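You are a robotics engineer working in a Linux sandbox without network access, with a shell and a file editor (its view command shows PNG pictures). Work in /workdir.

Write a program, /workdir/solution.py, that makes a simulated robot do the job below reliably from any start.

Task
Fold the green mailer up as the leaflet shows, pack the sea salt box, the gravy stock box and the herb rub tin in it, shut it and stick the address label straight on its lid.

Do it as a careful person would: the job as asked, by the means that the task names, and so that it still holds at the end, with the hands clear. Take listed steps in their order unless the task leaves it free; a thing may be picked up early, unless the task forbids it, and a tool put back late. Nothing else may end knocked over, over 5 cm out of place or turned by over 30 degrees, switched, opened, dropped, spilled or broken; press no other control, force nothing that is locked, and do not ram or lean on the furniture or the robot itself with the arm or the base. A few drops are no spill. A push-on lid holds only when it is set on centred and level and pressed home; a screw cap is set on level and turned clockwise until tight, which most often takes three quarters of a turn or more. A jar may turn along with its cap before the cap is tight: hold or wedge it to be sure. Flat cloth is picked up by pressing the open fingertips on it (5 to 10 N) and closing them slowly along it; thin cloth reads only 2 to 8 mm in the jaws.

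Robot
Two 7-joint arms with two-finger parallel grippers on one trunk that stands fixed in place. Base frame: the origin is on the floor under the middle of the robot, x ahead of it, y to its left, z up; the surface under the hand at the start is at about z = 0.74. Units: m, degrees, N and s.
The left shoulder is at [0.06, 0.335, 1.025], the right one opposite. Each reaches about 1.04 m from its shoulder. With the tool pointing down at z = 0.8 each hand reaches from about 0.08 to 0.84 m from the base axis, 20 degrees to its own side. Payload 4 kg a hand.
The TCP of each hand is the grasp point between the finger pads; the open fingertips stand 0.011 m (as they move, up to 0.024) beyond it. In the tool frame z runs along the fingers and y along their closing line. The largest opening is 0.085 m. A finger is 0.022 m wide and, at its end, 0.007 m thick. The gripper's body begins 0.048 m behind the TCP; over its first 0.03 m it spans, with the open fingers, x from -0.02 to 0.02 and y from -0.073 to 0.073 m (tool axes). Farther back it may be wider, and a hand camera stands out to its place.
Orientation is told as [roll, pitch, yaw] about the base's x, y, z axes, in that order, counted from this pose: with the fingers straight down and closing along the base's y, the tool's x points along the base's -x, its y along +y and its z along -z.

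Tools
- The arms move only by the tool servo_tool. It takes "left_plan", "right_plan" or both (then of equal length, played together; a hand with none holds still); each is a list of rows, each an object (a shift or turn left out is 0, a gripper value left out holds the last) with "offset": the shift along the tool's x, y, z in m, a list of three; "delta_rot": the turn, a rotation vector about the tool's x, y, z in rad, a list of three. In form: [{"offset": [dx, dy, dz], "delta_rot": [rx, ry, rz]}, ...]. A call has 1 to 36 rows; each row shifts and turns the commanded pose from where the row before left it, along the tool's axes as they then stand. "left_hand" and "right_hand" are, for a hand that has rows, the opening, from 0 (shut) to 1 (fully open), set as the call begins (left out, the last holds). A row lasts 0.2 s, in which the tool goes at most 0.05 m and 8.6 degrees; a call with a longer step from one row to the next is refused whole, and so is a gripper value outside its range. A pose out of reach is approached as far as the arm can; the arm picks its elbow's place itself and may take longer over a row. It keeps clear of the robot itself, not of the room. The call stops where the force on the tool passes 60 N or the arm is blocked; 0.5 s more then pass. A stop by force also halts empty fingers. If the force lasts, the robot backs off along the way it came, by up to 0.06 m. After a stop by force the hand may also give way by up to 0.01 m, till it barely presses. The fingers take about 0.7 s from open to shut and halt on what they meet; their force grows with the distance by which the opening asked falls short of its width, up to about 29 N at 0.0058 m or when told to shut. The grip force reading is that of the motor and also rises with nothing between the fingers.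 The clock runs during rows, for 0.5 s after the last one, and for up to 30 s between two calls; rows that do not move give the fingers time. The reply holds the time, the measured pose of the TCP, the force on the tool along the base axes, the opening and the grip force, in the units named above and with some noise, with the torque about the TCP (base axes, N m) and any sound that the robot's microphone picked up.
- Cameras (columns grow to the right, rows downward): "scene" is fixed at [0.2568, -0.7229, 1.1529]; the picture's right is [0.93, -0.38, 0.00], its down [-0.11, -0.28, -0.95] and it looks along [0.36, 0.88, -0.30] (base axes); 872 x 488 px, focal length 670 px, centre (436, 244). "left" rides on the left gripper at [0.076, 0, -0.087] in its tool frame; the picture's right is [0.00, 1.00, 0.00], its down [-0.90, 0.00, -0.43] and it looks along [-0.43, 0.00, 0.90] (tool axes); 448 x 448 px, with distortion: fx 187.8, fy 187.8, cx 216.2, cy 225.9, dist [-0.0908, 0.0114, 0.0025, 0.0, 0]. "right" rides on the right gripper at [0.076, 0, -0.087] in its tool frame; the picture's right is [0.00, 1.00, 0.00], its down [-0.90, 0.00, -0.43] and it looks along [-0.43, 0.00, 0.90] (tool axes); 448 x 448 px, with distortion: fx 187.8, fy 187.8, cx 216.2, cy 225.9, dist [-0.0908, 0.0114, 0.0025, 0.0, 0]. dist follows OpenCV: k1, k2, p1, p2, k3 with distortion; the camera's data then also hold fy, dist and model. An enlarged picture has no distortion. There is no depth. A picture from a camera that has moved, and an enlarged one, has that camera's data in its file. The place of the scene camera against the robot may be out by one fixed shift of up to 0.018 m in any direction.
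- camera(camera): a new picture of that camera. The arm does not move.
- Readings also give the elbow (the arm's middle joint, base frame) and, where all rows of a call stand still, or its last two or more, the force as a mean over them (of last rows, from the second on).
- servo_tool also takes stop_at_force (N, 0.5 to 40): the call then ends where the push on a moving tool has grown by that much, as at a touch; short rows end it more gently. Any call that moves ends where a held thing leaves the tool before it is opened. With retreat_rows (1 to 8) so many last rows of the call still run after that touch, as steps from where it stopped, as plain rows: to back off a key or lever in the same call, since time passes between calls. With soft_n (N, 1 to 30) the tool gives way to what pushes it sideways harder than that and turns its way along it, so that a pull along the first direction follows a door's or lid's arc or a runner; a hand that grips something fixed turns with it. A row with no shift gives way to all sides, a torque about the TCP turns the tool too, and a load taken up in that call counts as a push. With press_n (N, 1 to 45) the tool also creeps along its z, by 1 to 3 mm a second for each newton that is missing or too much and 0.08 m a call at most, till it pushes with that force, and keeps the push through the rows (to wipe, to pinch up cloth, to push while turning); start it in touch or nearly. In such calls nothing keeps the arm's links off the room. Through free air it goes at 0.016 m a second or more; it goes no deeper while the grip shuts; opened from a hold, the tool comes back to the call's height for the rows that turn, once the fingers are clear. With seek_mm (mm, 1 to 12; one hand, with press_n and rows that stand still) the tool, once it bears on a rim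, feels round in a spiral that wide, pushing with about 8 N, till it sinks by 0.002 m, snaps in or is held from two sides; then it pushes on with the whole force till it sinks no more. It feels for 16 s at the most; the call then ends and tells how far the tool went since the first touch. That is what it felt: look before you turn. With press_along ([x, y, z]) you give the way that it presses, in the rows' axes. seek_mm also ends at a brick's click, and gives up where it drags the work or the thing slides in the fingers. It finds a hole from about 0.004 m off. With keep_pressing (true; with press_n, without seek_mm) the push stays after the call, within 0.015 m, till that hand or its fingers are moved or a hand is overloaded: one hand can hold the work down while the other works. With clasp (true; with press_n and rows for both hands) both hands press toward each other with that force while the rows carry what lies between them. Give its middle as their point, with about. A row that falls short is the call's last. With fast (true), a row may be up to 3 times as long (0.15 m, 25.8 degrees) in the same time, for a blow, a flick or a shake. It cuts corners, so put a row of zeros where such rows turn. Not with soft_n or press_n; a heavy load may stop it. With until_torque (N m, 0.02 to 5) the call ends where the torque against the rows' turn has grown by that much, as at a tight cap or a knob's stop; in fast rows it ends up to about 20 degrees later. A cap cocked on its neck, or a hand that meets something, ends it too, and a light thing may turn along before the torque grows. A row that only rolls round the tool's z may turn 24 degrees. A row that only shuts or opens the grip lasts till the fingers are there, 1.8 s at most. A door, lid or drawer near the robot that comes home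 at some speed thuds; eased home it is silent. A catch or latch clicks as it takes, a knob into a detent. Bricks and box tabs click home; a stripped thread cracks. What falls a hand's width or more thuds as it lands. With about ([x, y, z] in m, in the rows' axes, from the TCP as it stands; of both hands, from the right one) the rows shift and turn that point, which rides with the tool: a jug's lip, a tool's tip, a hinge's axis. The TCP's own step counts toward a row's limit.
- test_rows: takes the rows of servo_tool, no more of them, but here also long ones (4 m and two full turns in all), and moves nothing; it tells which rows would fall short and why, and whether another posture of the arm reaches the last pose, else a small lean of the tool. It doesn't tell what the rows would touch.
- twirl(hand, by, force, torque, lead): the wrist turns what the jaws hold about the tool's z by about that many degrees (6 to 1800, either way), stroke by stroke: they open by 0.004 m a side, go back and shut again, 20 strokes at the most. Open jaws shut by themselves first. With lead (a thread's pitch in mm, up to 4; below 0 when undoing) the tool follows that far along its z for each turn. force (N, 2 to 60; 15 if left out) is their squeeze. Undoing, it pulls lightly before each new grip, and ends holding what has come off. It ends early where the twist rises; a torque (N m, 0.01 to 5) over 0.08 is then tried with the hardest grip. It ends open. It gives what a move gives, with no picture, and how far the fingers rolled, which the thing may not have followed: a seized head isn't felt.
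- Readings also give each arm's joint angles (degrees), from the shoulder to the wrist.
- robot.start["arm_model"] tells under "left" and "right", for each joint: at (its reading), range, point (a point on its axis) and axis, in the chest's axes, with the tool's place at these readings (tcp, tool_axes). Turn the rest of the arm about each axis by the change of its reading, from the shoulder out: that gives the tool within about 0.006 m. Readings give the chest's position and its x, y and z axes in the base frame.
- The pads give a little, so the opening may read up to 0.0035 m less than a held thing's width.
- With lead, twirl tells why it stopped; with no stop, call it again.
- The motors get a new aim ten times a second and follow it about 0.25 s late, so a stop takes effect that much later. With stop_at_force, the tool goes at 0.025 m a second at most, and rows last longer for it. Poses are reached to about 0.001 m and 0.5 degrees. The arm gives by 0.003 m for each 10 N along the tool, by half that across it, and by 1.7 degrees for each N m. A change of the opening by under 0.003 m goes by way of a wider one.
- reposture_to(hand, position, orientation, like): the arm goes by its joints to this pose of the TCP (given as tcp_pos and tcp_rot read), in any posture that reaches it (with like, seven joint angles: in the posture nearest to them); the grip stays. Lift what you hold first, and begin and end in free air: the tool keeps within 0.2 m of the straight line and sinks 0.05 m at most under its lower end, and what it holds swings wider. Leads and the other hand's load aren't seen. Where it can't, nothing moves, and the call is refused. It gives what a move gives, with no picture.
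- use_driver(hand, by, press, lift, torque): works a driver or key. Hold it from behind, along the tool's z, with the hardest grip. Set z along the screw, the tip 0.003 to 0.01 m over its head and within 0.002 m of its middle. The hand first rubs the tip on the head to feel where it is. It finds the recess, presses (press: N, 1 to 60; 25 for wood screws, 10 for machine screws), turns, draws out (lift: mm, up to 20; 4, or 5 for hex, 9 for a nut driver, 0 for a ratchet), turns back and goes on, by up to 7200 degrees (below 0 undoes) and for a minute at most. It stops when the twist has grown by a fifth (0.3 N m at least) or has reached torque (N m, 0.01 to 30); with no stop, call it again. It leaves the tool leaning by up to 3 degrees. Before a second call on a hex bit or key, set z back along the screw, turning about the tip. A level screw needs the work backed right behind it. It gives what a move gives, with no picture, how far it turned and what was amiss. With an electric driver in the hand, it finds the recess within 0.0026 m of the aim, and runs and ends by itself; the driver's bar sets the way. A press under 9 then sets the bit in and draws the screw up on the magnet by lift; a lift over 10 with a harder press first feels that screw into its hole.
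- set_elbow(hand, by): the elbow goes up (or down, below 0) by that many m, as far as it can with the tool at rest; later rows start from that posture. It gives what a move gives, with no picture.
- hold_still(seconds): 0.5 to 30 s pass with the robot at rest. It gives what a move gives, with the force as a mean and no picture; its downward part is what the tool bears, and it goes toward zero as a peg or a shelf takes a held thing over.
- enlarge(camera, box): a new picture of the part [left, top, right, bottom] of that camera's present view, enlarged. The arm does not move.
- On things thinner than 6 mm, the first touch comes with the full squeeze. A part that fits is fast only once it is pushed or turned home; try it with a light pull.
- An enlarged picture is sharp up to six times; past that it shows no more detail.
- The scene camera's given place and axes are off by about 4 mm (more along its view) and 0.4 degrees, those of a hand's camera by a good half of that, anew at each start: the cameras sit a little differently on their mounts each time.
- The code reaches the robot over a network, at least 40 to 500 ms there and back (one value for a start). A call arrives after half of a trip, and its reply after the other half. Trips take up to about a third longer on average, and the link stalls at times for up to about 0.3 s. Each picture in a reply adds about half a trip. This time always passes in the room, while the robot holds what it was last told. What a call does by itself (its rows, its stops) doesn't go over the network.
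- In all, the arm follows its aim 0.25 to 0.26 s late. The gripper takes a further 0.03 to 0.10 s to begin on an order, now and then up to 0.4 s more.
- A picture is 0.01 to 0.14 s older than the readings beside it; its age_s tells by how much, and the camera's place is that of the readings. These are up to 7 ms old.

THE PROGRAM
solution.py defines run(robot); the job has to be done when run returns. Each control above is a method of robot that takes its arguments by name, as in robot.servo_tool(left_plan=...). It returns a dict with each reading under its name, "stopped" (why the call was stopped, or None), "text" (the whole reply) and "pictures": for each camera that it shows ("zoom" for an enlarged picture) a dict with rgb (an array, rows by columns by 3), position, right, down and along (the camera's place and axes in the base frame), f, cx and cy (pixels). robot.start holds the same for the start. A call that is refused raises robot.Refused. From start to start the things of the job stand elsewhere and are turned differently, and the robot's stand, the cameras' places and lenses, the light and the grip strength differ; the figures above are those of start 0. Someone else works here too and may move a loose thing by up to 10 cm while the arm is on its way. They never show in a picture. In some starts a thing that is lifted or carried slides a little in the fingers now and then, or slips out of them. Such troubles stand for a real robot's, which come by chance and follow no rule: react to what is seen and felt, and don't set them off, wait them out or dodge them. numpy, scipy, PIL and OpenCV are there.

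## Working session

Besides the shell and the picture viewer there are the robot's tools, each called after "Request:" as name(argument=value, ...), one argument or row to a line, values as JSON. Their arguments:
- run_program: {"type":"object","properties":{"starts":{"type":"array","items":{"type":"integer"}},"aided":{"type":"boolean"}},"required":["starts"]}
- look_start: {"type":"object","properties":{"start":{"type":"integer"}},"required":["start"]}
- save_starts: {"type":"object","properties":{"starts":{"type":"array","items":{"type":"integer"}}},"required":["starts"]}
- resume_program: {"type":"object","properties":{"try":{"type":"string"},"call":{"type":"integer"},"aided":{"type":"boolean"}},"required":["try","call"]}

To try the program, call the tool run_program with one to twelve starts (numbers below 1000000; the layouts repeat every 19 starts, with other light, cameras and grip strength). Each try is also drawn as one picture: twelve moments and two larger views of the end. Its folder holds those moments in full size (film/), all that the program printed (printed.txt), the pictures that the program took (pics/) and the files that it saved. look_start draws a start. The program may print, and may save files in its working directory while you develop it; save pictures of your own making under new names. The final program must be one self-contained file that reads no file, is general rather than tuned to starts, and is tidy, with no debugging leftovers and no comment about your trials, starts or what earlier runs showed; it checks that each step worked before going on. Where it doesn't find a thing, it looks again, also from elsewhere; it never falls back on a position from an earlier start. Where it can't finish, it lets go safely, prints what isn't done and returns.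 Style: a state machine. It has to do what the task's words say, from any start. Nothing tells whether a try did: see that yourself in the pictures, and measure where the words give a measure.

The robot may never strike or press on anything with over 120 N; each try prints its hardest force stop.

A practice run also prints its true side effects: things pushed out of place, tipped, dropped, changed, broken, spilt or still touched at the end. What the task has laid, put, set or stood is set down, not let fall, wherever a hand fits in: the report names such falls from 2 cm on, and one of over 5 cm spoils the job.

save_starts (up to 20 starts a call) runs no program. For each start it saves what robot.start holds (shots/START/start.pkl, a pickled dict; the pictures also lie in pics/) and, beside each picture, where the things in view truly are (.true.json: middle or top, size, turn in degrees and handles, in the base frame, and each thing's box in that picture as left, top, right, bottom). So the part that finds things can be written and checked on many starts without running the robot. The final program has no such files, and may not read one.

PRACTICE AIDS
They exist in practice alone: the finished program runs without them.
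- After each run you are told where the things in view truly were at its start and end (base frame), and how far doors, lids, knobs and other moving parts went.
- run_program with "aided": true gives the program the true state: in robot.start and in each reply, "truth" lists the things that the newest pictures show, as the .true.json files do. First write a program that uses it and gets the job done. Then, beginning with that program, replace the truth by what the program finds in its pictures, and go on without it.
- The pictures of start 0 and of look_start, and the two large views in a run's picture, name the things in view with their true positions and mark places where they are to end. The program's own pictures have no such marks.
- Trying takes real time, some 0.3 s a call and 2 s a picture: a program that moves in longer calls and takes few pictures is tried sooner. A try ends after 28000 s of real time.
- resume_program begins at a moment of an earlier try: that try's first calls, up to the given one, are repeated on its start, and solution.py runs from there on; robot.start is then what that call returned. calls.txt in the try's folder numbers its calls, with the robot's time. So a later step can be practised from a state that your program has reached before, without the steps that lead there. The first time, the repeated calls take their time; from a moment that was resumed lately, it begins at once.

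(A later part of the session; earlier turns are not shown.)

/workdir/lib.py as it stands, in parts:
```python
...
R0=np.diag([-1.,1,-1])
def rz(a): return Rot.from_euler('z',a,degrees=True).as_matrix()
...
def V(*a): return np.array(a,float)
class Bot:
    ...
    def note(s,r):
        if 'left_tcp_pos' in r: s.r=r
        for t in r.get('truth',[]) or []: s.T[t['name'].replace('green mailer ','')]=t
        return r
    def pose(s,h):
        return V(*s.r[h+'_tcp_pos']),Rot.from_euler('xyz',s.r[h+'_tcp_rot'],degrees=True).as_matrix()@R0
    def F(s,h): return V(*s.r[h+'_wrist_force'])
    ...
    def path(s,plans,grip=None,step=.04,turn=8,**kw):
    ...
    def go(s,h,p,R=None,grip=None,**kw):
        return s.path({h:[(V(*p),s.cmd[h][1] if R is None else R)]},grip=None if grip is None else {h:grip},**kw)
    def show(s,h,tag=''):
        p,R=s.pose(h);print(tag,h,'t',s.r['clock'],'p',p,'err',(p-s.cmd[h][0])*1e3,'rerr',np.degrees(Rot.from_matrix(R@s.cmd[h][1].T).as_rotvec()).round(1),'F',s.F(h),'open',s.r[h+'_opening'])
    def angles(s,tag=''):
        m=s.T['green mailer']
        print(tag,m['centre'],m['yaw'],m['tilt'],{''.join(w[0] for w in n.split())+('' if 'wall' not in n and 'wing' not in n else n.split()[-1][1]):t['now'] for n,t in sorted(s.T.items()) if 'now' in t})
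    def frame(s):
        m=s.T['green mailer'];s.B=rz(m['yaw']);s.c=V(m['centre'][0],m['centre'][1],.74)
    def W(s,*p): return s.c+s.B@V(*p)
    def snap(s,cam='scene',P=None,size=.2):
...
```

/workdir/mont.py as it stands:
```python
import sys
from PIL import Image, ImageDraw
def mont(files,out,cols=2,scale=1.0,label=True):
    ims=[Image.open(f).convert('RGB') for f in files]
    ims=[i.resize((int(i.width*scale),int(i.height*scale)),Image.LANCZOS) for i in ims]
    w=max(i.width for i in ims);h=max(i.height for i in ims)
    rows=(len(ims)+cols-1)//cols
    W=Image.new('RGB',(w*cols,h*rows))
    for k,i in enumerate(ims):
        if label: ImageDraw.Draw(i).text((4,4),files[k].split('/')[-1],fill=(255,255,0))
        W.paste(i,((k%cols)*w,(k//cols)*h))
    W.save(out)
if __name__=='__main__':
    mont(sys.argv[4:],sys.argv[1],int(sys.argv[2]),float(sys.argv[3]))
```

```bash
cd /workdir; head -38 runs/004_start4/printed.txt | cut -c1-300;  python3 mont.py m0.png 2 1 runs/004_start4/pics/00[1-9]_zoom.png
```

```text
/workdir/runs/004_start4 ['.link', 'solution.py', 'printed.txt', 'pics']
 left t 2.6 p [0.5167 0.0506 0.8397] err [-1.904  -2.3756 -0.3   ] rerr [ 0.3 -0.1 -0.2] F [-0.1 -0.3  0.1] open 0.0
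 right t 2.6 p [ 0.5303 -0.2543  0.8424] err [ 1.0516 -2.4614  2.4   ] rerr [ 0.1  0.2 -0. ] F [-0.6 -0.8  0.3] open 0.0002
   stopped: stopped in row 1 (left hand): the force on the tool changed by as much as was asked; the commanded pose now lies on the row's line, as far along as the tool got
touch left t 5.2 p [0.5172 0.0528 0.7669] err [0. 0. 0.] rerr [0. 0. 0.] F [1.2 0.2 1. ] open 0.0
clock: 5.2
left_tcp_pos: [0.5172, 0.0528, 0.7669]
left_tcp_rot: [0.1, -0.1, 1.8]
left_wrist_force: [1.2, 0.2, 1.0]
left_ft_torque: [0.06, 0.01, 0.01]
left_opening: 0.0
left_finger_force: 30.2
left_joint angles: [61.8, 61.0, 57.8, 88.8, -56.2, 62.8, -171.6]
left_elbow: [0.2425, 0.006, 1.2251]
right_tcp_pos: [0.5302, -0.2539, 0.8428]
right_tcp_rot: [0.1, 0.2, 2.0]
right_wrist_force: [-0.6, 0.6, 0.0]
right_ft_torque: [0.01, 0.0, -0.02]
right_opening: 0.0002
right_finger_force: 32.1
right_joint angles: [-11.3, 40.5, -32.4, 96.0, 26.3, 51.4, 150.3]
right_elbow: [0.3242, -0.388, 1.3478]
left joints allow a turn about the tool's z of: [360.0, -10.0]
chest position: [-0.0, 0.0001, 1.0248]
chest axes: [[1.0, 0.0, 0.0], [0.0, 1.0, 0.0], [0.0, 0.0, 1.0]]
stopped in row 1 (left hand): the force on the tool changed by as much as was asked; the commanded pose now lies on the row's line, as far along as the tool got
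press left t 6.0 p [0.5172 0.0528 0.7668] err [0. 0. 0.] rerr [0. 0. 0.] F [-2.6  2.   9.2] open 0.0
   stopped: stopped in row 9 (right hand): the force on the tool changed by as much as was asked; the commanded pose now lies on the row's line, as far along as the tool got
touch right t 9.5 p [ 0.5302 -0.2535  0.7639] err [0. 0. 0.] rerr [0. 0. 0.] F [0.4 0.3 0.2] open 0.0002
up right t 10.3 p [ 0.5285 -0.251   0.7641] err [-0.7484  0.8386 -0.3   ] rerr [-0.1 -0.1  0. ] F [-0.2  0.6  0.2] open 0.0002
   stopped: stopped in row 7 (right hand): the force on the tool changed by as much as was asked; the commanded pose now lies on the row's line, as far along as the tool got
edge right t 12.3 p [ 0.5285 -0.2413  0.7659] err [0. 0. 0.] rerr [0. 0. 0.] F [-0.9 -0.9  1.9] open 0.0002
 left t 12.3 p [0.5173 0.0528 0.7667] err [ 0.1  0.  -0.1] rerr [-0.1 -0.1 -0. ] F [-3.2  1.1 10.6] open 0.0
 [0.52, 0.013, 0.741] -88.0 0 {'bwa': 0.0, 'fwa': 0.0, 'lbe': 0.0, 'lfe': 0.0, 'liwa': 0.0, 'lowa': 0.0, 'lwto': -0.0, 'rbe': 0.0, 'rfe': -0.0, 'riwa': -0.0, 'rlwi': 0.0, 'rowa': 0.0, 'rwto': -0.0}
0.003 right t 13.2 p [ 0.5289 -0.2421  0.766 ] err [ 0.0201 -0.8133 -1.4   ] rerr [-0.   0.1 -0.1] F [ 0.1  0.  -0.4] open 0.0002
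 [0.52, 0.013, 0.741] -88.0 0 {'bwa': 0.0, 'fwa': 0.0, 'lbe': 0.0, 'lfe': 0.0, 'liwa': 0.0, 'lowa': 0.0, 'lwto': -0.0, 'rbe': 0.0, 'rfe': -0.0, 'riwa': -0.0, 'rlwi': 0.0, 'rowa': 0.0, 'rwto': -0.0}
0.006 right t 14.2 p [ 0.5289 -0.2416  0.7691] err [ 0.0201 -0.3133 -1.3   ] rerr [-0.   0.1 -0.1] F [ 0.1  0.  -0.7] open 0.0002
 [0.52, 0.013, 0.741] -88.0 0 {'bwa': 0.0, 'fwa': 0.0, 'lbe': 0.0, 'lfe': 0.0, 'liwa': 0.0, 'lowa': 0.0, 'lwto': -0.0, 'rbe': 0.0, 'rfe': -0.0, 'riwa': -0.0, 'rlwi': 0.0, 'rowa': 0.0, 'rwto': -0.0}Traceback (most recent call last):
  File "/workdir/mont.py", line 14, in <module>
    mont(sys.argv[4:],sys.argv[1],int(sys.argv[2]),float(sys.argv[3]))
    ~~~~^^^^^^^^^^^^^^^^^^^^^^^^^^^^^^^^^^^^^^^^^^^^^^^^^^^^^^^^^^^^^^
  File "/workdir/mont.py", line 4, in mont
    ims=[Image.open(f).convert('RGB') for f in files]
         ~~~~~~~~~~^^^
    fp = builtins.open(filename, "rb")
FileNotFoundError: [Errno 2] No such file or directory: 'runs/004_start4/pics/00[1-9]_zoom.png'
```

View /workdir/m0.png

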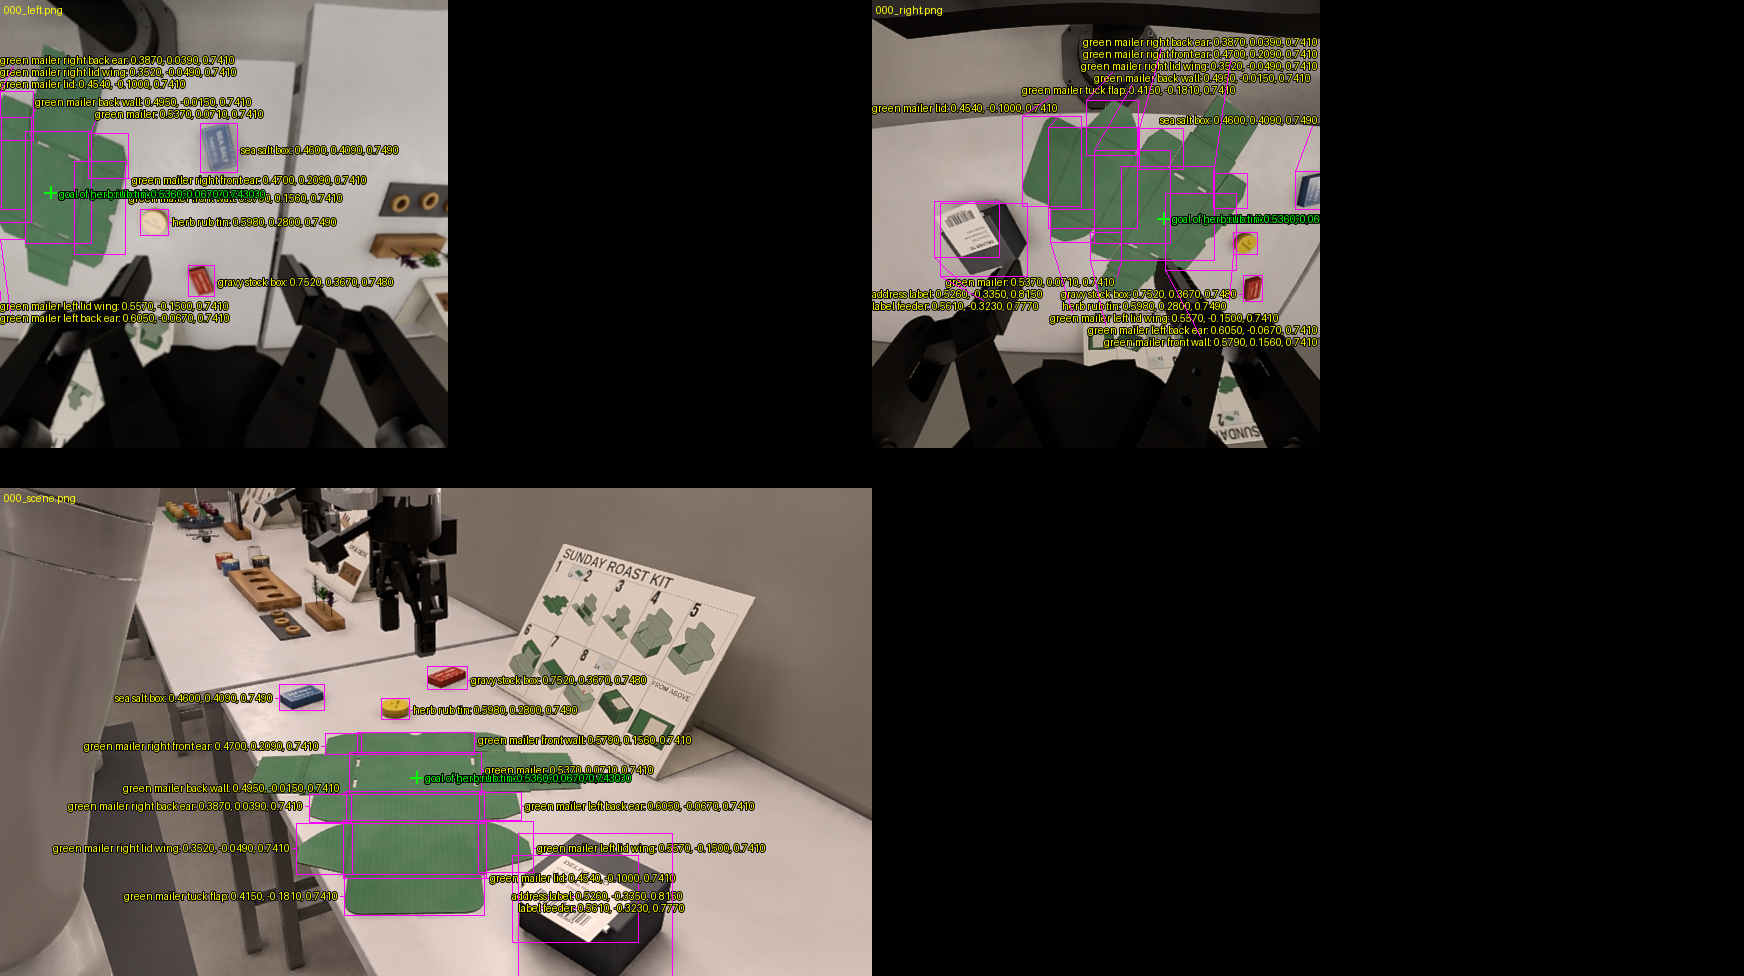

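```bash
cd /workdir; ls runs/004_start4/pics/; rm m0.png; python3 mont.py m0.png 2 1 runs/004_start4/pics/*_zoom.png
```

```text
000_left.json
000_left.png
000_right.json
000_right.png
000_scene.json
000_scene.png
011_zoom.json
011_zoom.png
018_zoom.json
018_zoom.png
```

View /workdir/m0.png

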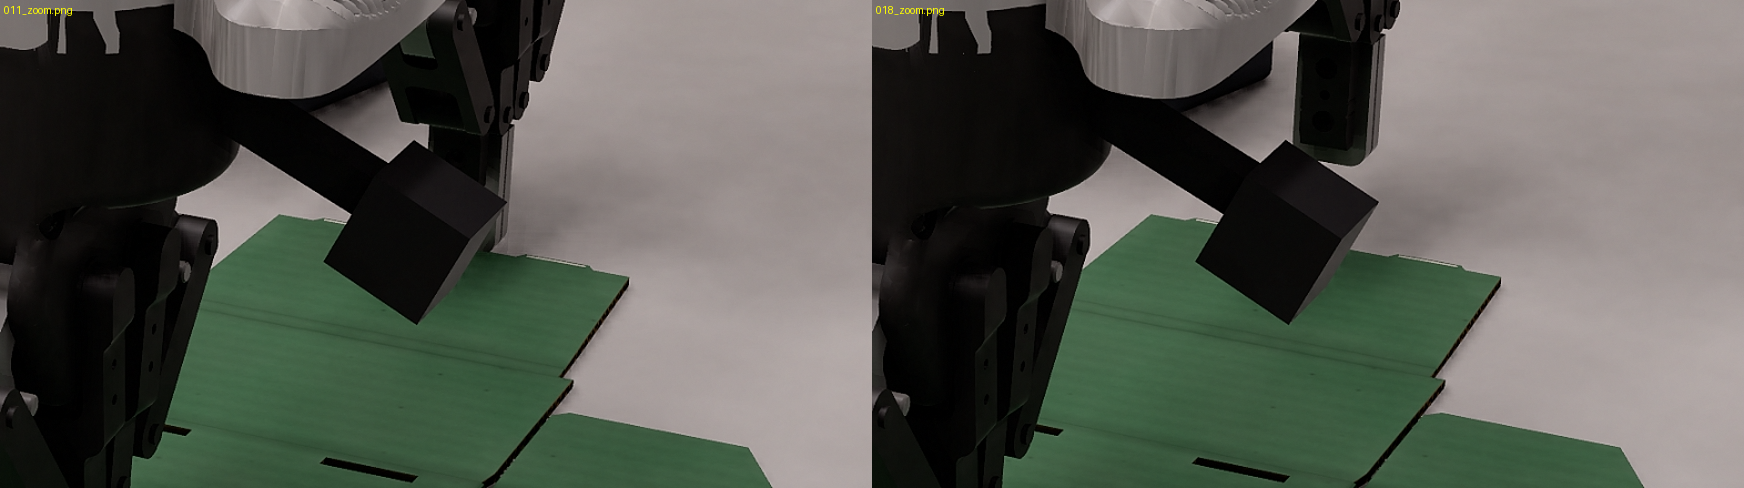

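```bash
cd /workdir; cat >> lib.py <<'E'
import builtins
_log=open('log.txt','w')
def print(*a):
    builtins.print(*a,file=_log,flush=True)
E
cat > solution.py <<'E'
import sys,os
sys.path.insert(0,'/workdir')
from lib import *
def run(robot):
    b=Bot(robot); b.frame()
    c=robot.start['pictures']['scene']
    P=c['position']+.42*c['along']+.07*c['down']
    R=np.stack([np.cross(c['right'],c['down']),c['right'],c['down']],1)
    if R[1,0]>0: R=R@rz(180)
    cur=b.cmd['left'][1]
    R=min([R,R@rz(180)],key=lambda Q:Rot.from_matrix(Q.T@cur).magnitude())
    for Q in (R,R@rz(90)):
      for g in (1,0):
        b.go('left',P,Q,grip=g);b.show('left')
        for i in range(2): b.note(robot.hold_still(seconds=1));b.show('left')
        print('pose',b.pose('left')[0].tolist(),b.pose('left')[1].tolist())
        robot.camera(camera='scene')
        b.snap(P=P,size=.06)
    b.go('right',V(.5,-.2,.85));b.show('right')
    for d in (.001,.001,.001,.001,-.001,-.001,-.001,-.001,.01,-.01):
        b.go('right',b.cmd['right'][0]+[0,d,0]);b.show('right',d)
    for d in (.001,.001,.001,.001,-.001,-.001,-.001,-.001,.01,-.01):
        b.go('right',b.cmd['right'][0]+[0,0,d]);b.show('right',d)
E
```

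```text
(no output)
```

Request:
run_program(
  starts=[4],
)

```text
start 4: the program crashed; ended at 0 s after 0 calls; force stops 0; side effects: none; picture: runs/005_start4/film.png
truly, at the start (base frame, m): green mailer middle [0.52, 0.013, 0.741], turned -88.0 degrees; sea salt box middle [0.458, 0.334, 0.749], turned -66.0 degrees; green mailer inside top [0.524, 0.013, 0.743], turned -88.0 degrees; gravy stock box middle [0.584, 0.317, 0.748], turned -162.0 degrees; herb rub tin middle [0.677, 0.42, 0.749], turned -176.0 degrees; address label middle [0.627, -0.317, 0.815], turned -104.0 degrees; green mailer right wall top middle [0.527, -0.162, 0.741], turned to 0.0 degrees (shut 90.0, open 0.0); green mailer right outer wall middle [0.526, -0.122, 0.741], turned to -0.0 degrees (shut 90.0, open 0.0); green mailer right inner wall middle [0.529, -0.201, 0.741], turned to 0.0 degrees (shut 90.0, open 0.0); green mailer right front ear middle [0.431, -0.112, 0.741], turned to -0.0 degrees (shut 90.0, open 0.0); green mailer right back ear middle [0.619, -0.104, 0.741], turned to 0.0 degrees (shut 90.0, open 0.0); label feeder middle [0.663, -0.326, 0.777], turned -104.0 degrees; green mailer front wall middle [0.425, 0.009, 0.741], turned to -0.0 degrees (shut 90.0, open 0.0); green mailer back wall middle [0.616, 0.017, 0.741], turned to -0.0 degrees (shut 90.0, open 0.0); green mailer right lid wing middle [0.714, -0.093, 0.741], turned to 0.0 degrees (shut 90.0, open 0.0); green mailer left inner wall middle [0.511, 0.227, 0.741], turned to 0.0 degrees (shut 90.0, open 0.0)
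truly, at the end (base frame, m): green mailer middle [0.52, 0.013, 0.741], turned -88.0 degrees; sea salt box middle [0.458, 0.334, 0.749], turned -66.0 degrees; green mailer inside top [0.524, 0.013, 0.743], turned -88.0 degrees; gravy stock box middle [0.584, 0.317, 0.748], turned -162.0 degrees; herb rub tin middle [0.677, 0.42, 0.749], turned -176.0 degrees; address label middle [0.627, -0.317, 0.815], turned -104.0 degrees; green mailer right wall top middle [0.527, -0.162, 0.741], turned to 0.0 degrees (shut 90.0, open 0.0); green mailer right outer wall middle [0.526, -0.122, 0.741], turned to -0.0 degrees (shut 90.0, open 0.0); green mailer right inner wall middle [0.529, -0.201, 0.741], turned to 0.0 degrees (shut 90.0, open 0.0); green mailer right front ear middle [0.431, -0.112, 0.741], turned to -0.0 degrees (shut 90.0, open 0.0); green mailer right back ear middle [0.619, -0.104, 0.741], turned to 0.0 degrees (shut 90.0, open 0.0); label feeder middle [0.663, -0.326, 0.777], turned -104.0 degrees; green mailer front wall middle [0.425, 0.009, 0.741], turned to -0.0 degrees (shut 90.0, open 0.0); green mailer back wall middle [0.616, 0.017, 0.741], turned to -0.0 degrees (shut 90.0, open 0.0); green mailer right lid wing middle [0.714, -0.093, 0.741], turned to 0.0 degrees (shut 90.0, open 0.0); green mailer left inner wall middle [0.511, 0.227, 0.741], turned to 0.0 degrees (shut 90.0, open 0.0)
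truly, parts that move: green mailer right wall top turns from 90 (shut) to 0 (open) degrees: 0 at the start, 0 to 0 on the way, 0 at the end; green mailer right outer wall turns from 90 (shut) to 0 (open) degrees: -0 at the start, -0 to -0 on the way, -0 at the end; green mailer right inner wall turns from 90 (shut) to 0 (open) degrees: 0 at the start, 0 to 0 on the way, 0 at the end; green mailer right front ear turns from 90 (shut) to 0 (open) degrees: -0 at the start, -0 to -0 on the way, -0 at the end; green mailer right back ear turns from 90 (shut) to 0 (open) degrees: 0 at the start, 0 to 0 on the way, 0 at the end; green mailer front wall turns from 90 (shut) to 0 (open) degrees: -0 at the start, -0 to -0 on the way, -0 at the end; green mailer back wall turns from 90 (shut) to 0 (open) degrees: -0 at the start, -0 to -0 on the way, -0 at the end; green mailer right lid wing turns from 90 (shut) to 0 (open) degrees: 0 at the start, 0 to 0 on the way, 0 at the end
Traceback (most recent call last):
  File "solution.py", line 5, in run
    b=Bot(robot); b.frame()
                  ~~~~~~~^^
  File "/workdir/lib.py", line 54, in frame
    m=s.T['green mailer'];s.B=rz(m['yaw']);s.c=V(m['centre'][0],m['centre'][1],.74)
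      ~~~^^^^^^^^^^^^^^^^
KeyError: 'green mailer'
```

```bash
cd /workdir; d=$(ls -d runs/* | tail -1); grep -v pose $d/log.txt | cut -c1-150; rm -f m0.png; python3 mont.py m0.png 2 1 $(ls $d/pics/*.png | grep -v 000_)
```

```text
Traceback (most recent call last):
  File "/workdir/mont.py", line 14, in <module>
    mont(sys.argv[4:],sys.argv[1],int(sys.argv[2]),float(sys.argv[3]))
    ~~~~^^^^^^^^^^^^^^^^^^^^^^^^^^^^^^^^^^^^^^^^^^^^^^^^^^^^^^^^^^^^^^
  File "/workdir/mont.py", line 6, in mont
    w=max(i.width for i in ims);h=max(i.height for i in ims)
ValueError: max() iterable argument is empty
```

View /workdir/m0.png

```text
The path /workdir/m0.png does not exist. Please provide a valid path.
```

Request:
run_program(
  starts=[4],
  aided=true,
)

```text
start 4: the program ran to its end; ended at 40 s after 41 calls; force stops 0; side effects: none; picture: runs/006_start4/film.png
truly, at the start (base frame, m): green mailer middle [0.52, 0.013, 0.741], turned -88.0 degrees; sea salt box middle [0.458, 0.334, 0.749], turned -66.0 degrees; green mailer inside top [0.524, 0.013, 0.743], turned -88.0 degrees; gravy stock box middle [0.584, 0.317, 0.748], turned -162.0 degrees; herb rub tin middle [0.677, 0.42, 0.749], turned -176.0 degrees; address label middle [0.627, -0.317, 0.815], turned -104.0 degrees; green mailer right wall top middle [0.527, -0.162, 0.741], turned to 0.0 degrees (shut 90.0, open 0.0); green mailer right outer wall middle [0.526, -0.122, 0.741], turned to -0.0 degrees (shut 90.0, open 0.0); green mailer right inner wall middle [0.529, -0.201, 0.741], turned to 0.0 degrees (shut 90.0, open 0.0); green mailer right front ear middle [0.431, -0.112, 0.741], turned to -0.0 degrees (shut 90.0, open 0.0); green mailer right back ear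 middle [0.619, -0.104, 0.741], turned to 0.0 degrees (shut 90.0, open 0.0); label feeder middle [0.663, -0.326, 0.777], turned -104.0 degrees; green mailer front wall middle [0.425, 0.009, 0.741], turned to -0.0 degrees (shut 90.0, open 0.0); green mailer back wall middle [0.616, 0.017, 0.741], turned to -0.0 degrees (shut 90.0, open 0.0); green mailer right lid wing middle [0.714, -0.093, 0.741], turned to 0.0 degrees (shut 90.0, open 0.0); green mailer left inner wall middle [0.511, 0.227, 0.741], turned to 0.0 degrees (shut 90.0, open 0.0)
truly, at the end (base frame, m): green mailer middle [0.52, 0.013, 0.741], turned -88.0 degrees; sea salt box middle [0.458, 0.334, 0.749], turned -66.0 degrees; green mailer inside top [0.524, 0.013, 0.743], turned -88.0 degrees; gravy stock box middle [0.584, 0.317, 0.748], turned -162.0 degrees; herb rub tin middle [0.677, 0.42, 0.749], turned -176.0 degrees; address label middle [0.627, -0.317, 0.815], turned -104.0 degrees; green mailer right inner wall middle [0.529, -0.201, 0.741], turned to 0.0 degrees (shut 90.0, open 0.0); green mailer right wall top middle [0.527, -0.162, 0.741], turned to 0.0 degrees (shut 90.0, open 0.0); green mailer right outer wall middle [0.526, -0.122, 0.741], turned to -0.0 degrees (shut 90.0, open 0.0); green mailer right front ear middle [0.431, -0.112, 0.741], turned to -0.0 degrees (shut 90.0, open 0.0); green mailer right back ear middle [0.619, -0.104, 0.741], turned to 0.0 degrees (shut 90.0, open 0.0); label feeder middle [0.663, -0.326, 0.777], turned -104.0 degrees; green mailer front wall middle [0.425, 0.009, 0.741], turned to -0.0 degrees (shut 90.0, open 0.0); green mailer right lid wing middle [0.714, -0.093, 0.741], turned to 0.0 degrees (shut 90.0, open 0.0); green mailer back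 wall middle [0.616, 0.017, 0.741], turned to -0.0 degrees (shut 90.0, open 0.0); green mailer lid middle [0.709, 0.021, 0.741], turned to -0.0 degrees (shut 90.0, open 0.0)
truly, parts that move: green mailer right wall top turns from 90 (shut) to 0 (open) degrees: 0 at the start, 0 to 0 on the way, 0 at the end; green mailer right outer wall turns from 90 (shut) to 0 (open) degrees: -0 at the start, -0 to -0 on the way, -0 at the end; green mailer right inner wall turns from 90 (shut) to 0 (open) degrees: 0 at the start, 0 to 0 on the way, 0 at the end; green mailer right front ear turns from 90 (shut) to 0 (open) degrees: -0 at the start, -0 to -0 on the way, -0 at the end; green mailer right back ear turns from 90 (shut) to 0 (open) degrees: 0 at the start, 0 to 0 on the way, 0 at the end; green mailer front wall turns from 90 (shut) to 0 (open) degrees: -0 at the start, -0 to -0 on the way, -0 at the end; green mailer back wall turns from 90 (shut) to 0 (open) degrees: -0 at the start, -0 to -0 on the way, -0 at the end; green mailer right lid wing turns from 90 (shut) to 0 (open) degrees: 0 at the start, 0 to 0 on the way, 0 at the end
```

```bash
cd /workdir; cat > last.sh <<'E'
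#!/bin/bash
# usage: last.sh cols scale  -> prints log, montage m0.png of pictures of last run
d=$(ls -d runs/* | tail -1); echo $d; grep -v '^pose' $d/log.txt | cut -c1-230; rm -f m0.png
python3 mont.py m0.png ${1:-2} ${2:-1} $(ls $d/pics/*.png | grep -v '/000_' | tail -${3:-100})
E
chmod +x last.sh; ./last.sh
```

```text
runs/006_start4
 left t 2.2 p [0.3448 0.4905 0.9619] err [-0.949 -1.573 -0.2  ] rerr [-0.   0.1  0. ] F [ 0.  -0.4 -0.1] open 0.0851
 left t 3.8 p [0.3449 0.4904 0.9619] err [-0.849 -1.673 -0.2  ] rerr [0.  0.  0.1] F [0.3 0.2 0.2] open 0.0851
 left t 5.4 p [0.3449 0.4904 0.9619] err [-0.849 -1.673 -0.2  ] rerr [0.  0.  0.1] F [-0.5 -0.4  0.1] open 0.0851
 left t 7.2 p [0.3449 0.4904 0.9619] err [-0.849 -1.673 -0.2  ] rerr [0.  0.  0.1] F [1.5 0.1 0.2] open 0.0
 left t 8.8 p [0.3449 0.4904 0.9619] err [-0.849 -1.673 -0.2  ] rerr [0.  0.  0.1] F [ 0.   0.1 -0.4] open 0.0
 left t 10.4 p [0.3449 0.4904 0.9619] err [-0.849 -1.673 -0.2  ] rerr [0.  0.  0.1] F [ 0.1  1.2 -0.3] open 0.0
 left t 13.7 p [0.3462 0.4924 0.9609] err [ 0.451  0.327 -1.2  ] rerr [ 0.3 -0.1 -0.1] F [-0.2 -0.4 -0.3] open 0.0852
 left t 15.3 p [0.3462 0.4923 0.961 ] err [ 0.451  0.227 -1.1  ] rerr [ 0.3 -0.1  0.1] F [ 0.1  0.  -0.9] open 0.0852
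 left t 16.9 p [0.3462 0.4923 0.961 ] err [ 0.451  0.227 -1.1  ] rerr [ 0.3 -0.1  0.1] F [-0.5 -0.7 -0.6] open 0.0852
 left t 18.8 p [0.3462 0.4923 0.961 ] err [ 0.451  0.227 -1.1  ] rerr [ 0.3 -0.1  0.1] F [ 0.  -0.4 -0.8] open 0.0002
 left t 20.3 p [0.3462 0.4923 0.961 ] err [ 0.451  0.227 -1.1  ] rerr [ 0.3 -0.1  0.1] F [-0.7 -0.4 -0.1] open 0.0002
 left t 21.9 p [0.3462 0.4923 0.961 ] err [ 0.451  0.227 -1.1  ] rerr [ 0.3 -0.1  0.1] F [0.6 0.3 0. ] open 0.0002
 right t 23.8 p [ 0.5005 -0.1993  0.8506] err [0.5 0.7 0.6] rerr [0.  0.1 0. ] F [ 0.5 -0.2 -0.1] open 0.085
0.001 right t 24.6 p [ 0.501  -0.1987  0.8512] err [1.  0.3 1.2] rerr [0. 0. 0.] F [ 0.5 -0.3 -0.5] open 0.085
0.001 right t 25.4 p [ 0.5    -0.1968  0.85  ] err [0.  1.2 0. ] rerr [0. 0. 0.] F [ 0.4 -0.1  0. ] open 0.085
0.001 right t 26.2 p [ 0.4996 -0.1958  0.8502] err [-0.4  1.2  0.2] rerr [0. 0. 0.] F [0.1 0.8 0. ] open 0.085
0.001 right t 27.0 p [ 0.5005 -0.1952  0.8499] err [ 0.5  0.8 -0.1] rerr [0. 0. 0.] F [0.5 0.2 0.1] open 0.085
-0.001 right t 27.8 p [ 0.4996 -0.1957  0.85  ] err [-0.4  1.3  0. ] rerr [0. 0. 0.] F [ 0.  -0.5 -0.3] open 0.085
-0.001 right t 28.6 p [ 0.5002 -0.1969  0.8488] err [ 0.2  1.1 -1.2] rerr [0. 0. 0.] F [-0.1 -0.8  0. ] open 0.085
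-0.001 right t 29.4 p [ 0.5011 -0.1986  0.8501] err [1.1 0.4 0.1] rerr [0. 0. 0.] F [ 0.5  0.4 -0.9] open 0.085
-0.001 right t 30.2 p [ 0.5006 -0.1997  0.8511] err [0.6 0.3 1.1] rerr [0. 0. 0.] F [0.3 0.1 0.7] open 0.085
0.01 right t 31.0 p [ 0.5003 -0.189   0.8507] err [0.3 1.  0.7] rerr [-0.1  0.   0. ] F [-0.4 -0.7  0. ] open 0.085
-0.01 right t 31.8 p [ 0.5005 -0.1993  0.8505] err [0.5 0.7 0.5] rerr [0.1 0.  0. ] F [-0.7 -0.5  0.8] open 0.085
0.001 right t 32.6 p [ 0.5002 -0.1998  0.8514] err [0.2 0.2 0.4] rerr [0. 0. 0.] F [-0.7  0.4  0.4] open 0.085
0.001 right t 33.4 p [ 0.5004 -0.1998  0.8515] err [ 0.4  0.2 -0.5] rerr [0. 0. 0.] F [-0.5  0.8 -0.4] open 0.085
0.001 right t 34.2 p [ 0.5001 -0.1998  0.8527] err [ 0.1  0.2 -0.3] rerr [0. 0. 0.] F [-0.1 -0.1  0.1] open 0.085
0.001 right t 35.0 p [ 0.5001 -0.1999  0.8537] err [ 0.1  0.1 -0.3] rerr [0. 0. 0.] F [ 0.3 -0.3 -0.5] open 0.085
-0.001 right t 35.8 p [ 0.5    -0.1999  0.8535] err [0.  0.1 0.5] rerr [0. 0. 0.] F [ 1.8 -0.2  0.4] open 0.085
-0.001 right t 36.6 p [ 0.4995 -0.2002  0.852 ] err [-0.5 -0.2  0. ] rerr [0. 0. 0.] F [-0.1  0.3  0.1] open 0.085
-0.001 right t 37.5 p [ 0.4997 -0.2001  0.8511] err [-0.3 -0.1  0.1] rerr [0. 0. 0.] F [-0.4  0.7 -0.4] open 0.085
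-0.001 right t 38.3 p [ 0.4999 -0.2004  0.8502] err [-0.1 -0.4  0.2] rerr [0. 0. 0.] F [-0.2 -1.  -0.3] open 0.085
0.01 right t 39.1 p [ 0.4995 -0.2003  0.8596] err [-0.5 -0.3 -0.4] rerr [0. 0. 0.] F [ 0.  -0.5  0. ] open 0.085
-0.01 right t 39.9 p [ 0.4991 -0.1995  0.8494] err [-0.9  0.5 -0.6] rerr [0. 0. 0.] F [-0.1  0.7 -0.1] open 0.085
```

View /workdir/m0.png

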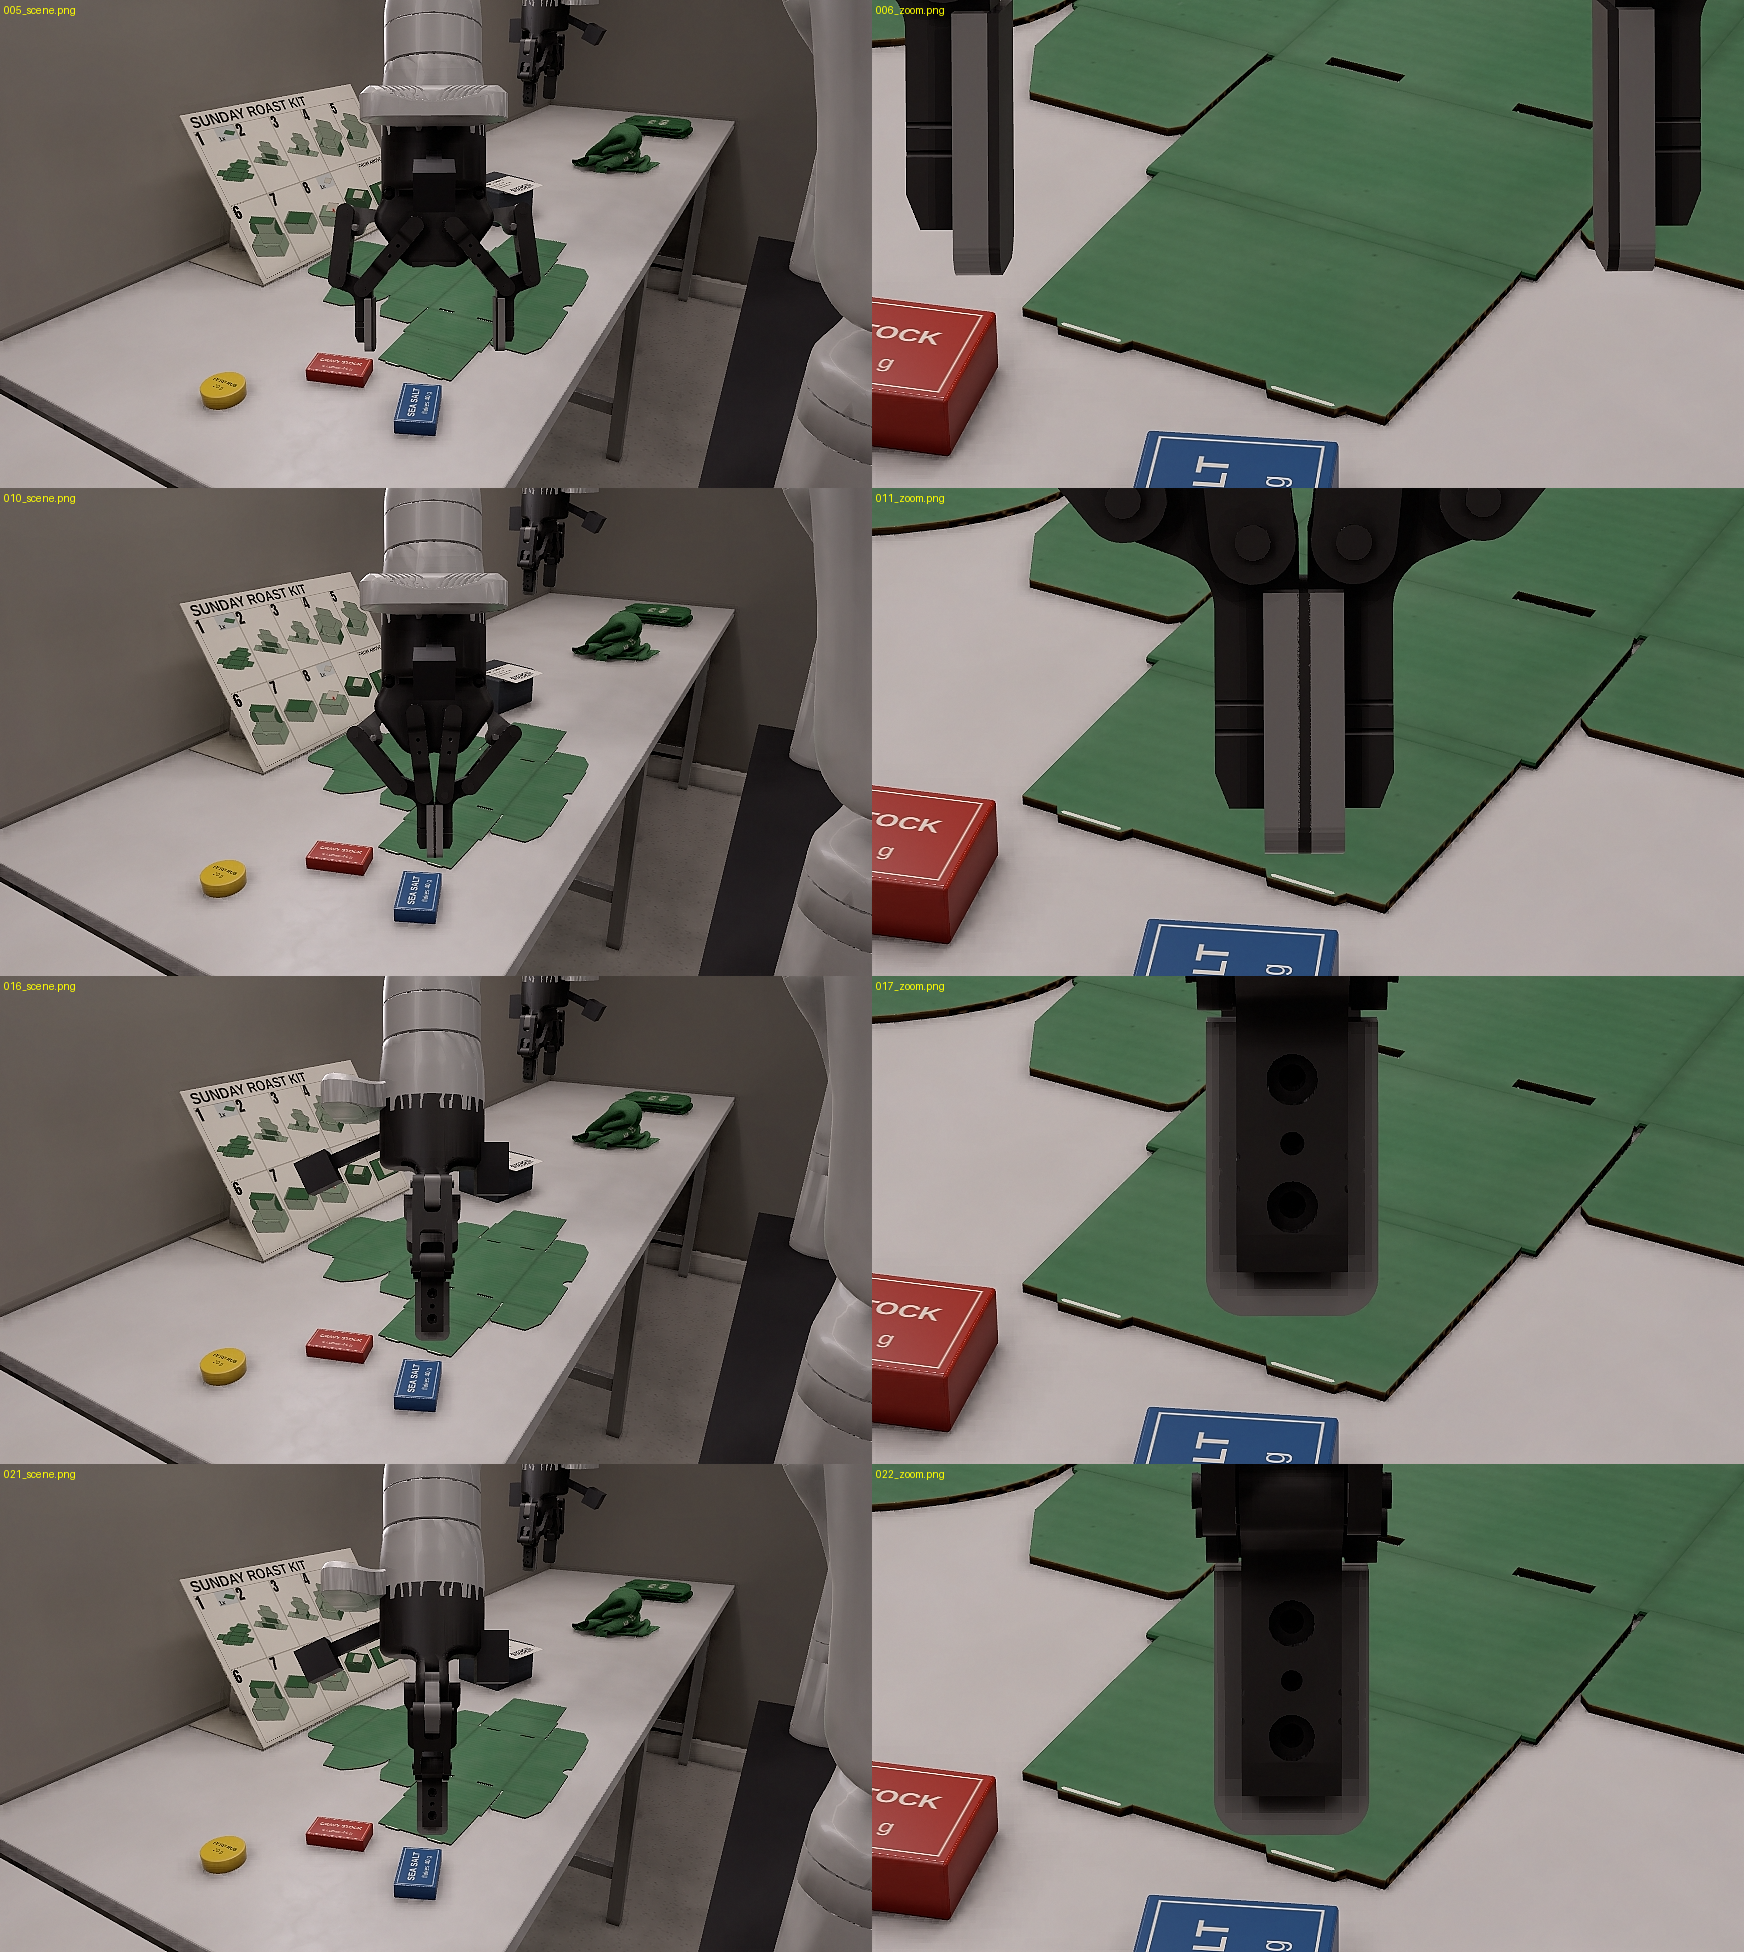

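```bash
cd /workdir
cat >> lib.py <<'E'
TIP=.024
def ori(yaw,lean=(0,0)):
    """box-frame orientation: camera side toward azimuth yaw (deg from +u), wrist leaning toward vector lean (deg)"""
    return Rot.from_rotvec(np.radians([-lean[1],lean[0],0])).as_matrix()@rz(yaw+180)@R0
def tp(b,p,R,off=(0,0,TIP)):
    Q=b.B@R
    return b.W(*p)-Q@V(*off),Q
def tip(b,h,off=(0,0,TIP)):
    p,R=b.pose(h);return b.B.T@(p+R@V(*off)-b.c)
def st(b,h,tag=''):
    p,R=b.pose(h);print(tag,h[0],'tip',(tip(b,h)*1e3).round(1),'err',(b.B.T@(p-b.cmd[h][0])*1e3).round(1),'rerr',np.degrees(Rot.from_matrix(R@b.cmd[h][1].T).magnitude()).round(1),'F',(b.B.T@b.F(h)).round(1),'o',b.r[h+'_opening'])
E
cat > solution.py <<'E'
import sys,os
sys.path.insert(0,'/workdir')
from lib import *
def run(robot):
    b=Bot(robot); b.frame()
    RL=ori(180,(-25,0));RR=ori(-90)
    b.path({'left':[tp(b,(-.07,.02,.05),RL)],'right':[tp(b,(.06,-.155,.03),RR)]},grip={'left':0,'right':0})
    b.go('left',*tp(b,(-.07,.02,.015),RL));b.go('left',*tp(b,(-.07,.02,-.01),RL),stop_at_force=4);st(b,'left','touch')
    b.go('left',b.cmd['left'][0]-[0,0,.004]);st(b,'left','press')
    b.go('right',*tp(b,(.06,-.155,.008),RR));b.go('right',*tp(b,(.06,-.155,-.0015),RR),step=.003);st(b,'right')
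    for v in (-.15,-.146,-.144,-.143,-.142,-.141):
        b.go('right',*tp(b,(.06,v,-.001),RR),step=.002);st(b,'right',v)
    b.snap(P=b.W(0,-.08,.03),size=.15);b.angles()
    for a in (2,4,8,12,16,22,30):
        r=.0715;A=np.radians(a)
        b.go('right',*tp(b,(.06,-.059-.011-r*np.cos(A),-.001+r*np.sin(A)),RR),step=.002);st(b,'right',a);print(b.T['front wall']['now'])
    b.snap(P=b.W(0,-.08,.03),size=.15);b.angles();st(b,'left')
E
```

```text
(no output)
```

Request:
run_program(
  starts=[4],
  aided=true,
)

```text
start 4: the program ran to its end; ended at 23 s after 21 calls; force stops 0; side effects: kit box is still touched; picture: runs/007_start4/film.png
truly, at the start (base frame, m): green mailer middle [0.52, 0.013, 0.741], turned -88.0 degrees; sea salt box middle [0.458, 0.334, 0.749], turned -66.0 degrees; green mailer inside top [0.524, 0.013, 0.743], turned -88.0 degrees; gravy stock box middle [0.584, 0.317, 0.748], turned -162.0 degrees; herb rub tin middle [0.677, 0.42, 0.749], turned -176.0 degrees; address label middle [0.627, -0.317, 0.815], turned -104.0 degrees; green mailer right wall top middle [0.527, -0.162, 0.741], turned to 0.0 degrees (shut 90.0, open 0.0); green mailer right outer wall middle [0.526, -0.122, 0.741], turned to -0.0 degrees (shut 90.0, open 0.0); green mailer right inner wall middle [0.529, -0.201, 0.741], turned to 0.0 degrees (shut 90.0, open 0.0); green mailer right front ear middle [0.431, -0.112, 0.741], turned to -0.0 degrees (shut 90.0, open 0.0); green mailer right back ear middle [0.619, -0.104, 0.741], turned to 0.0 degrees (shut 90.0, open 0.0); label feeder middle [0.663, -0.326, 0.777], turned -104.0 degrees; green mailer front wall middle [0.425, 0.009, 0.741], turned to -0.0 degrees (shut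 90.0, open 0.0); green mailer back wall middle [0.616, 0.017, 0.741], turned to -0.0 degrees (shut 90.0, open 0.0); green mailer right lid wing middle [0.714, -0.093, 0.741], turned to 0.0 degrees (shut 90.0, open 0.0); green mailer left inner wall middle [0.511, 0.227, 0.741], turned to 0.0 degrees (shut 90.0, open 0.0)
truly, at the end (base frame, m): green mailer middle [0.52, 0.013, 0.741], turned -87.0 degrees; sea salt box middle [0.458, 0.334, 0.749], turned -66.0 degrees; green mailer inside top [0.524, 0.013, 0.743], turned -87.0 degrees; gravy stock box middle [0.584, 0.317, 0.748], turned -162.0 degrees; herb rub tin middle [0.677, 0.42, 0.749], turned -176.0 degrees; address label middle [0.627, -0.317, 0.815], turned -104.0 degrees; green mailer left outer wall middle [0.514, 0.148, 0.741], turned to 0.0 degrees (shut 90.0, open 0.0); green mailer left back ear middle [0.609, 0.138, 0.741], turned to 0.0 degrees (shut 90.0, open 0.0); green mailer front wall middle [0.425, 0.008, 0.742], turned to 0.2 degrees (shut 90.0, open 0.0); green mailer right front ear middle [0.432, -0.113, 0.742], turned to -0.0 degrees (shut 90.0, open 0.0); green mailer left wall top middle [0.512, 0.187, 0.742], turned to -0.0 degrees (shut 90.0, open 0.0); green mailer back wall middle [0.616, 0.017, 0.741], turned to 0.0 degrees (shut 90.0, open 0.0); green mailer left front ear middle [0.421, 0.13, 0.742], turned to 0.0 degrees (shut 90.0, open 0.0); green mailer left inner wall middle [0.511, 0.227, 0.742], turned to -0.0 degrees (shut 90.0, open 0.0); green mailer right outer wall middle [0.527, -0.122, 0.742], turned to -0.0 degrees (shut 90.0, open 0.0); green mailer left lid wing middle [0.704, 0.136, 0.741], turned to 0.0 degrees (shut 90.0, open 0.0)
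truly, parts that move: green mailer right wall top turns from 90 (shut) to 0 (open) degrees: 0 at the start, 0 to 0 on the way, 0 at the end; green mailer right outer wall turns from 90 (shut) to 0 (open) degrees: -0 at the start, -0 to -0 on the way, -0 at the end; green mailer right inner wall turns from 90 (shut) to 0 (open) degrees: 0 at the start, 0 to 0 on the way, 0 at the end; green mailer right front ear turns from 90 (shut) to 0 (open) degrees: -0 at the start, -0 to -0 on the way, -0 at the end; green mailer right back ear turns from 90 (shut) to 0 (open) degrees: 0 at the start, 0 to 0 on the way, 0 at the end; green mailer front wall turns from 90 (shut) to 0 (open) degrees: -0 at the start, -0 to 0.3 on the way, 0.2 at the end; green mailer back wall turns from 90 (shut) to 0 (open) degrees: -0 at the start, -0 to -0 on the way, 0 at the end; green mailer right lid wing turns from 90 (shut) to 0 (open) degrees: 0 at the start, 0 to 0 on the way, 0 at the end
```

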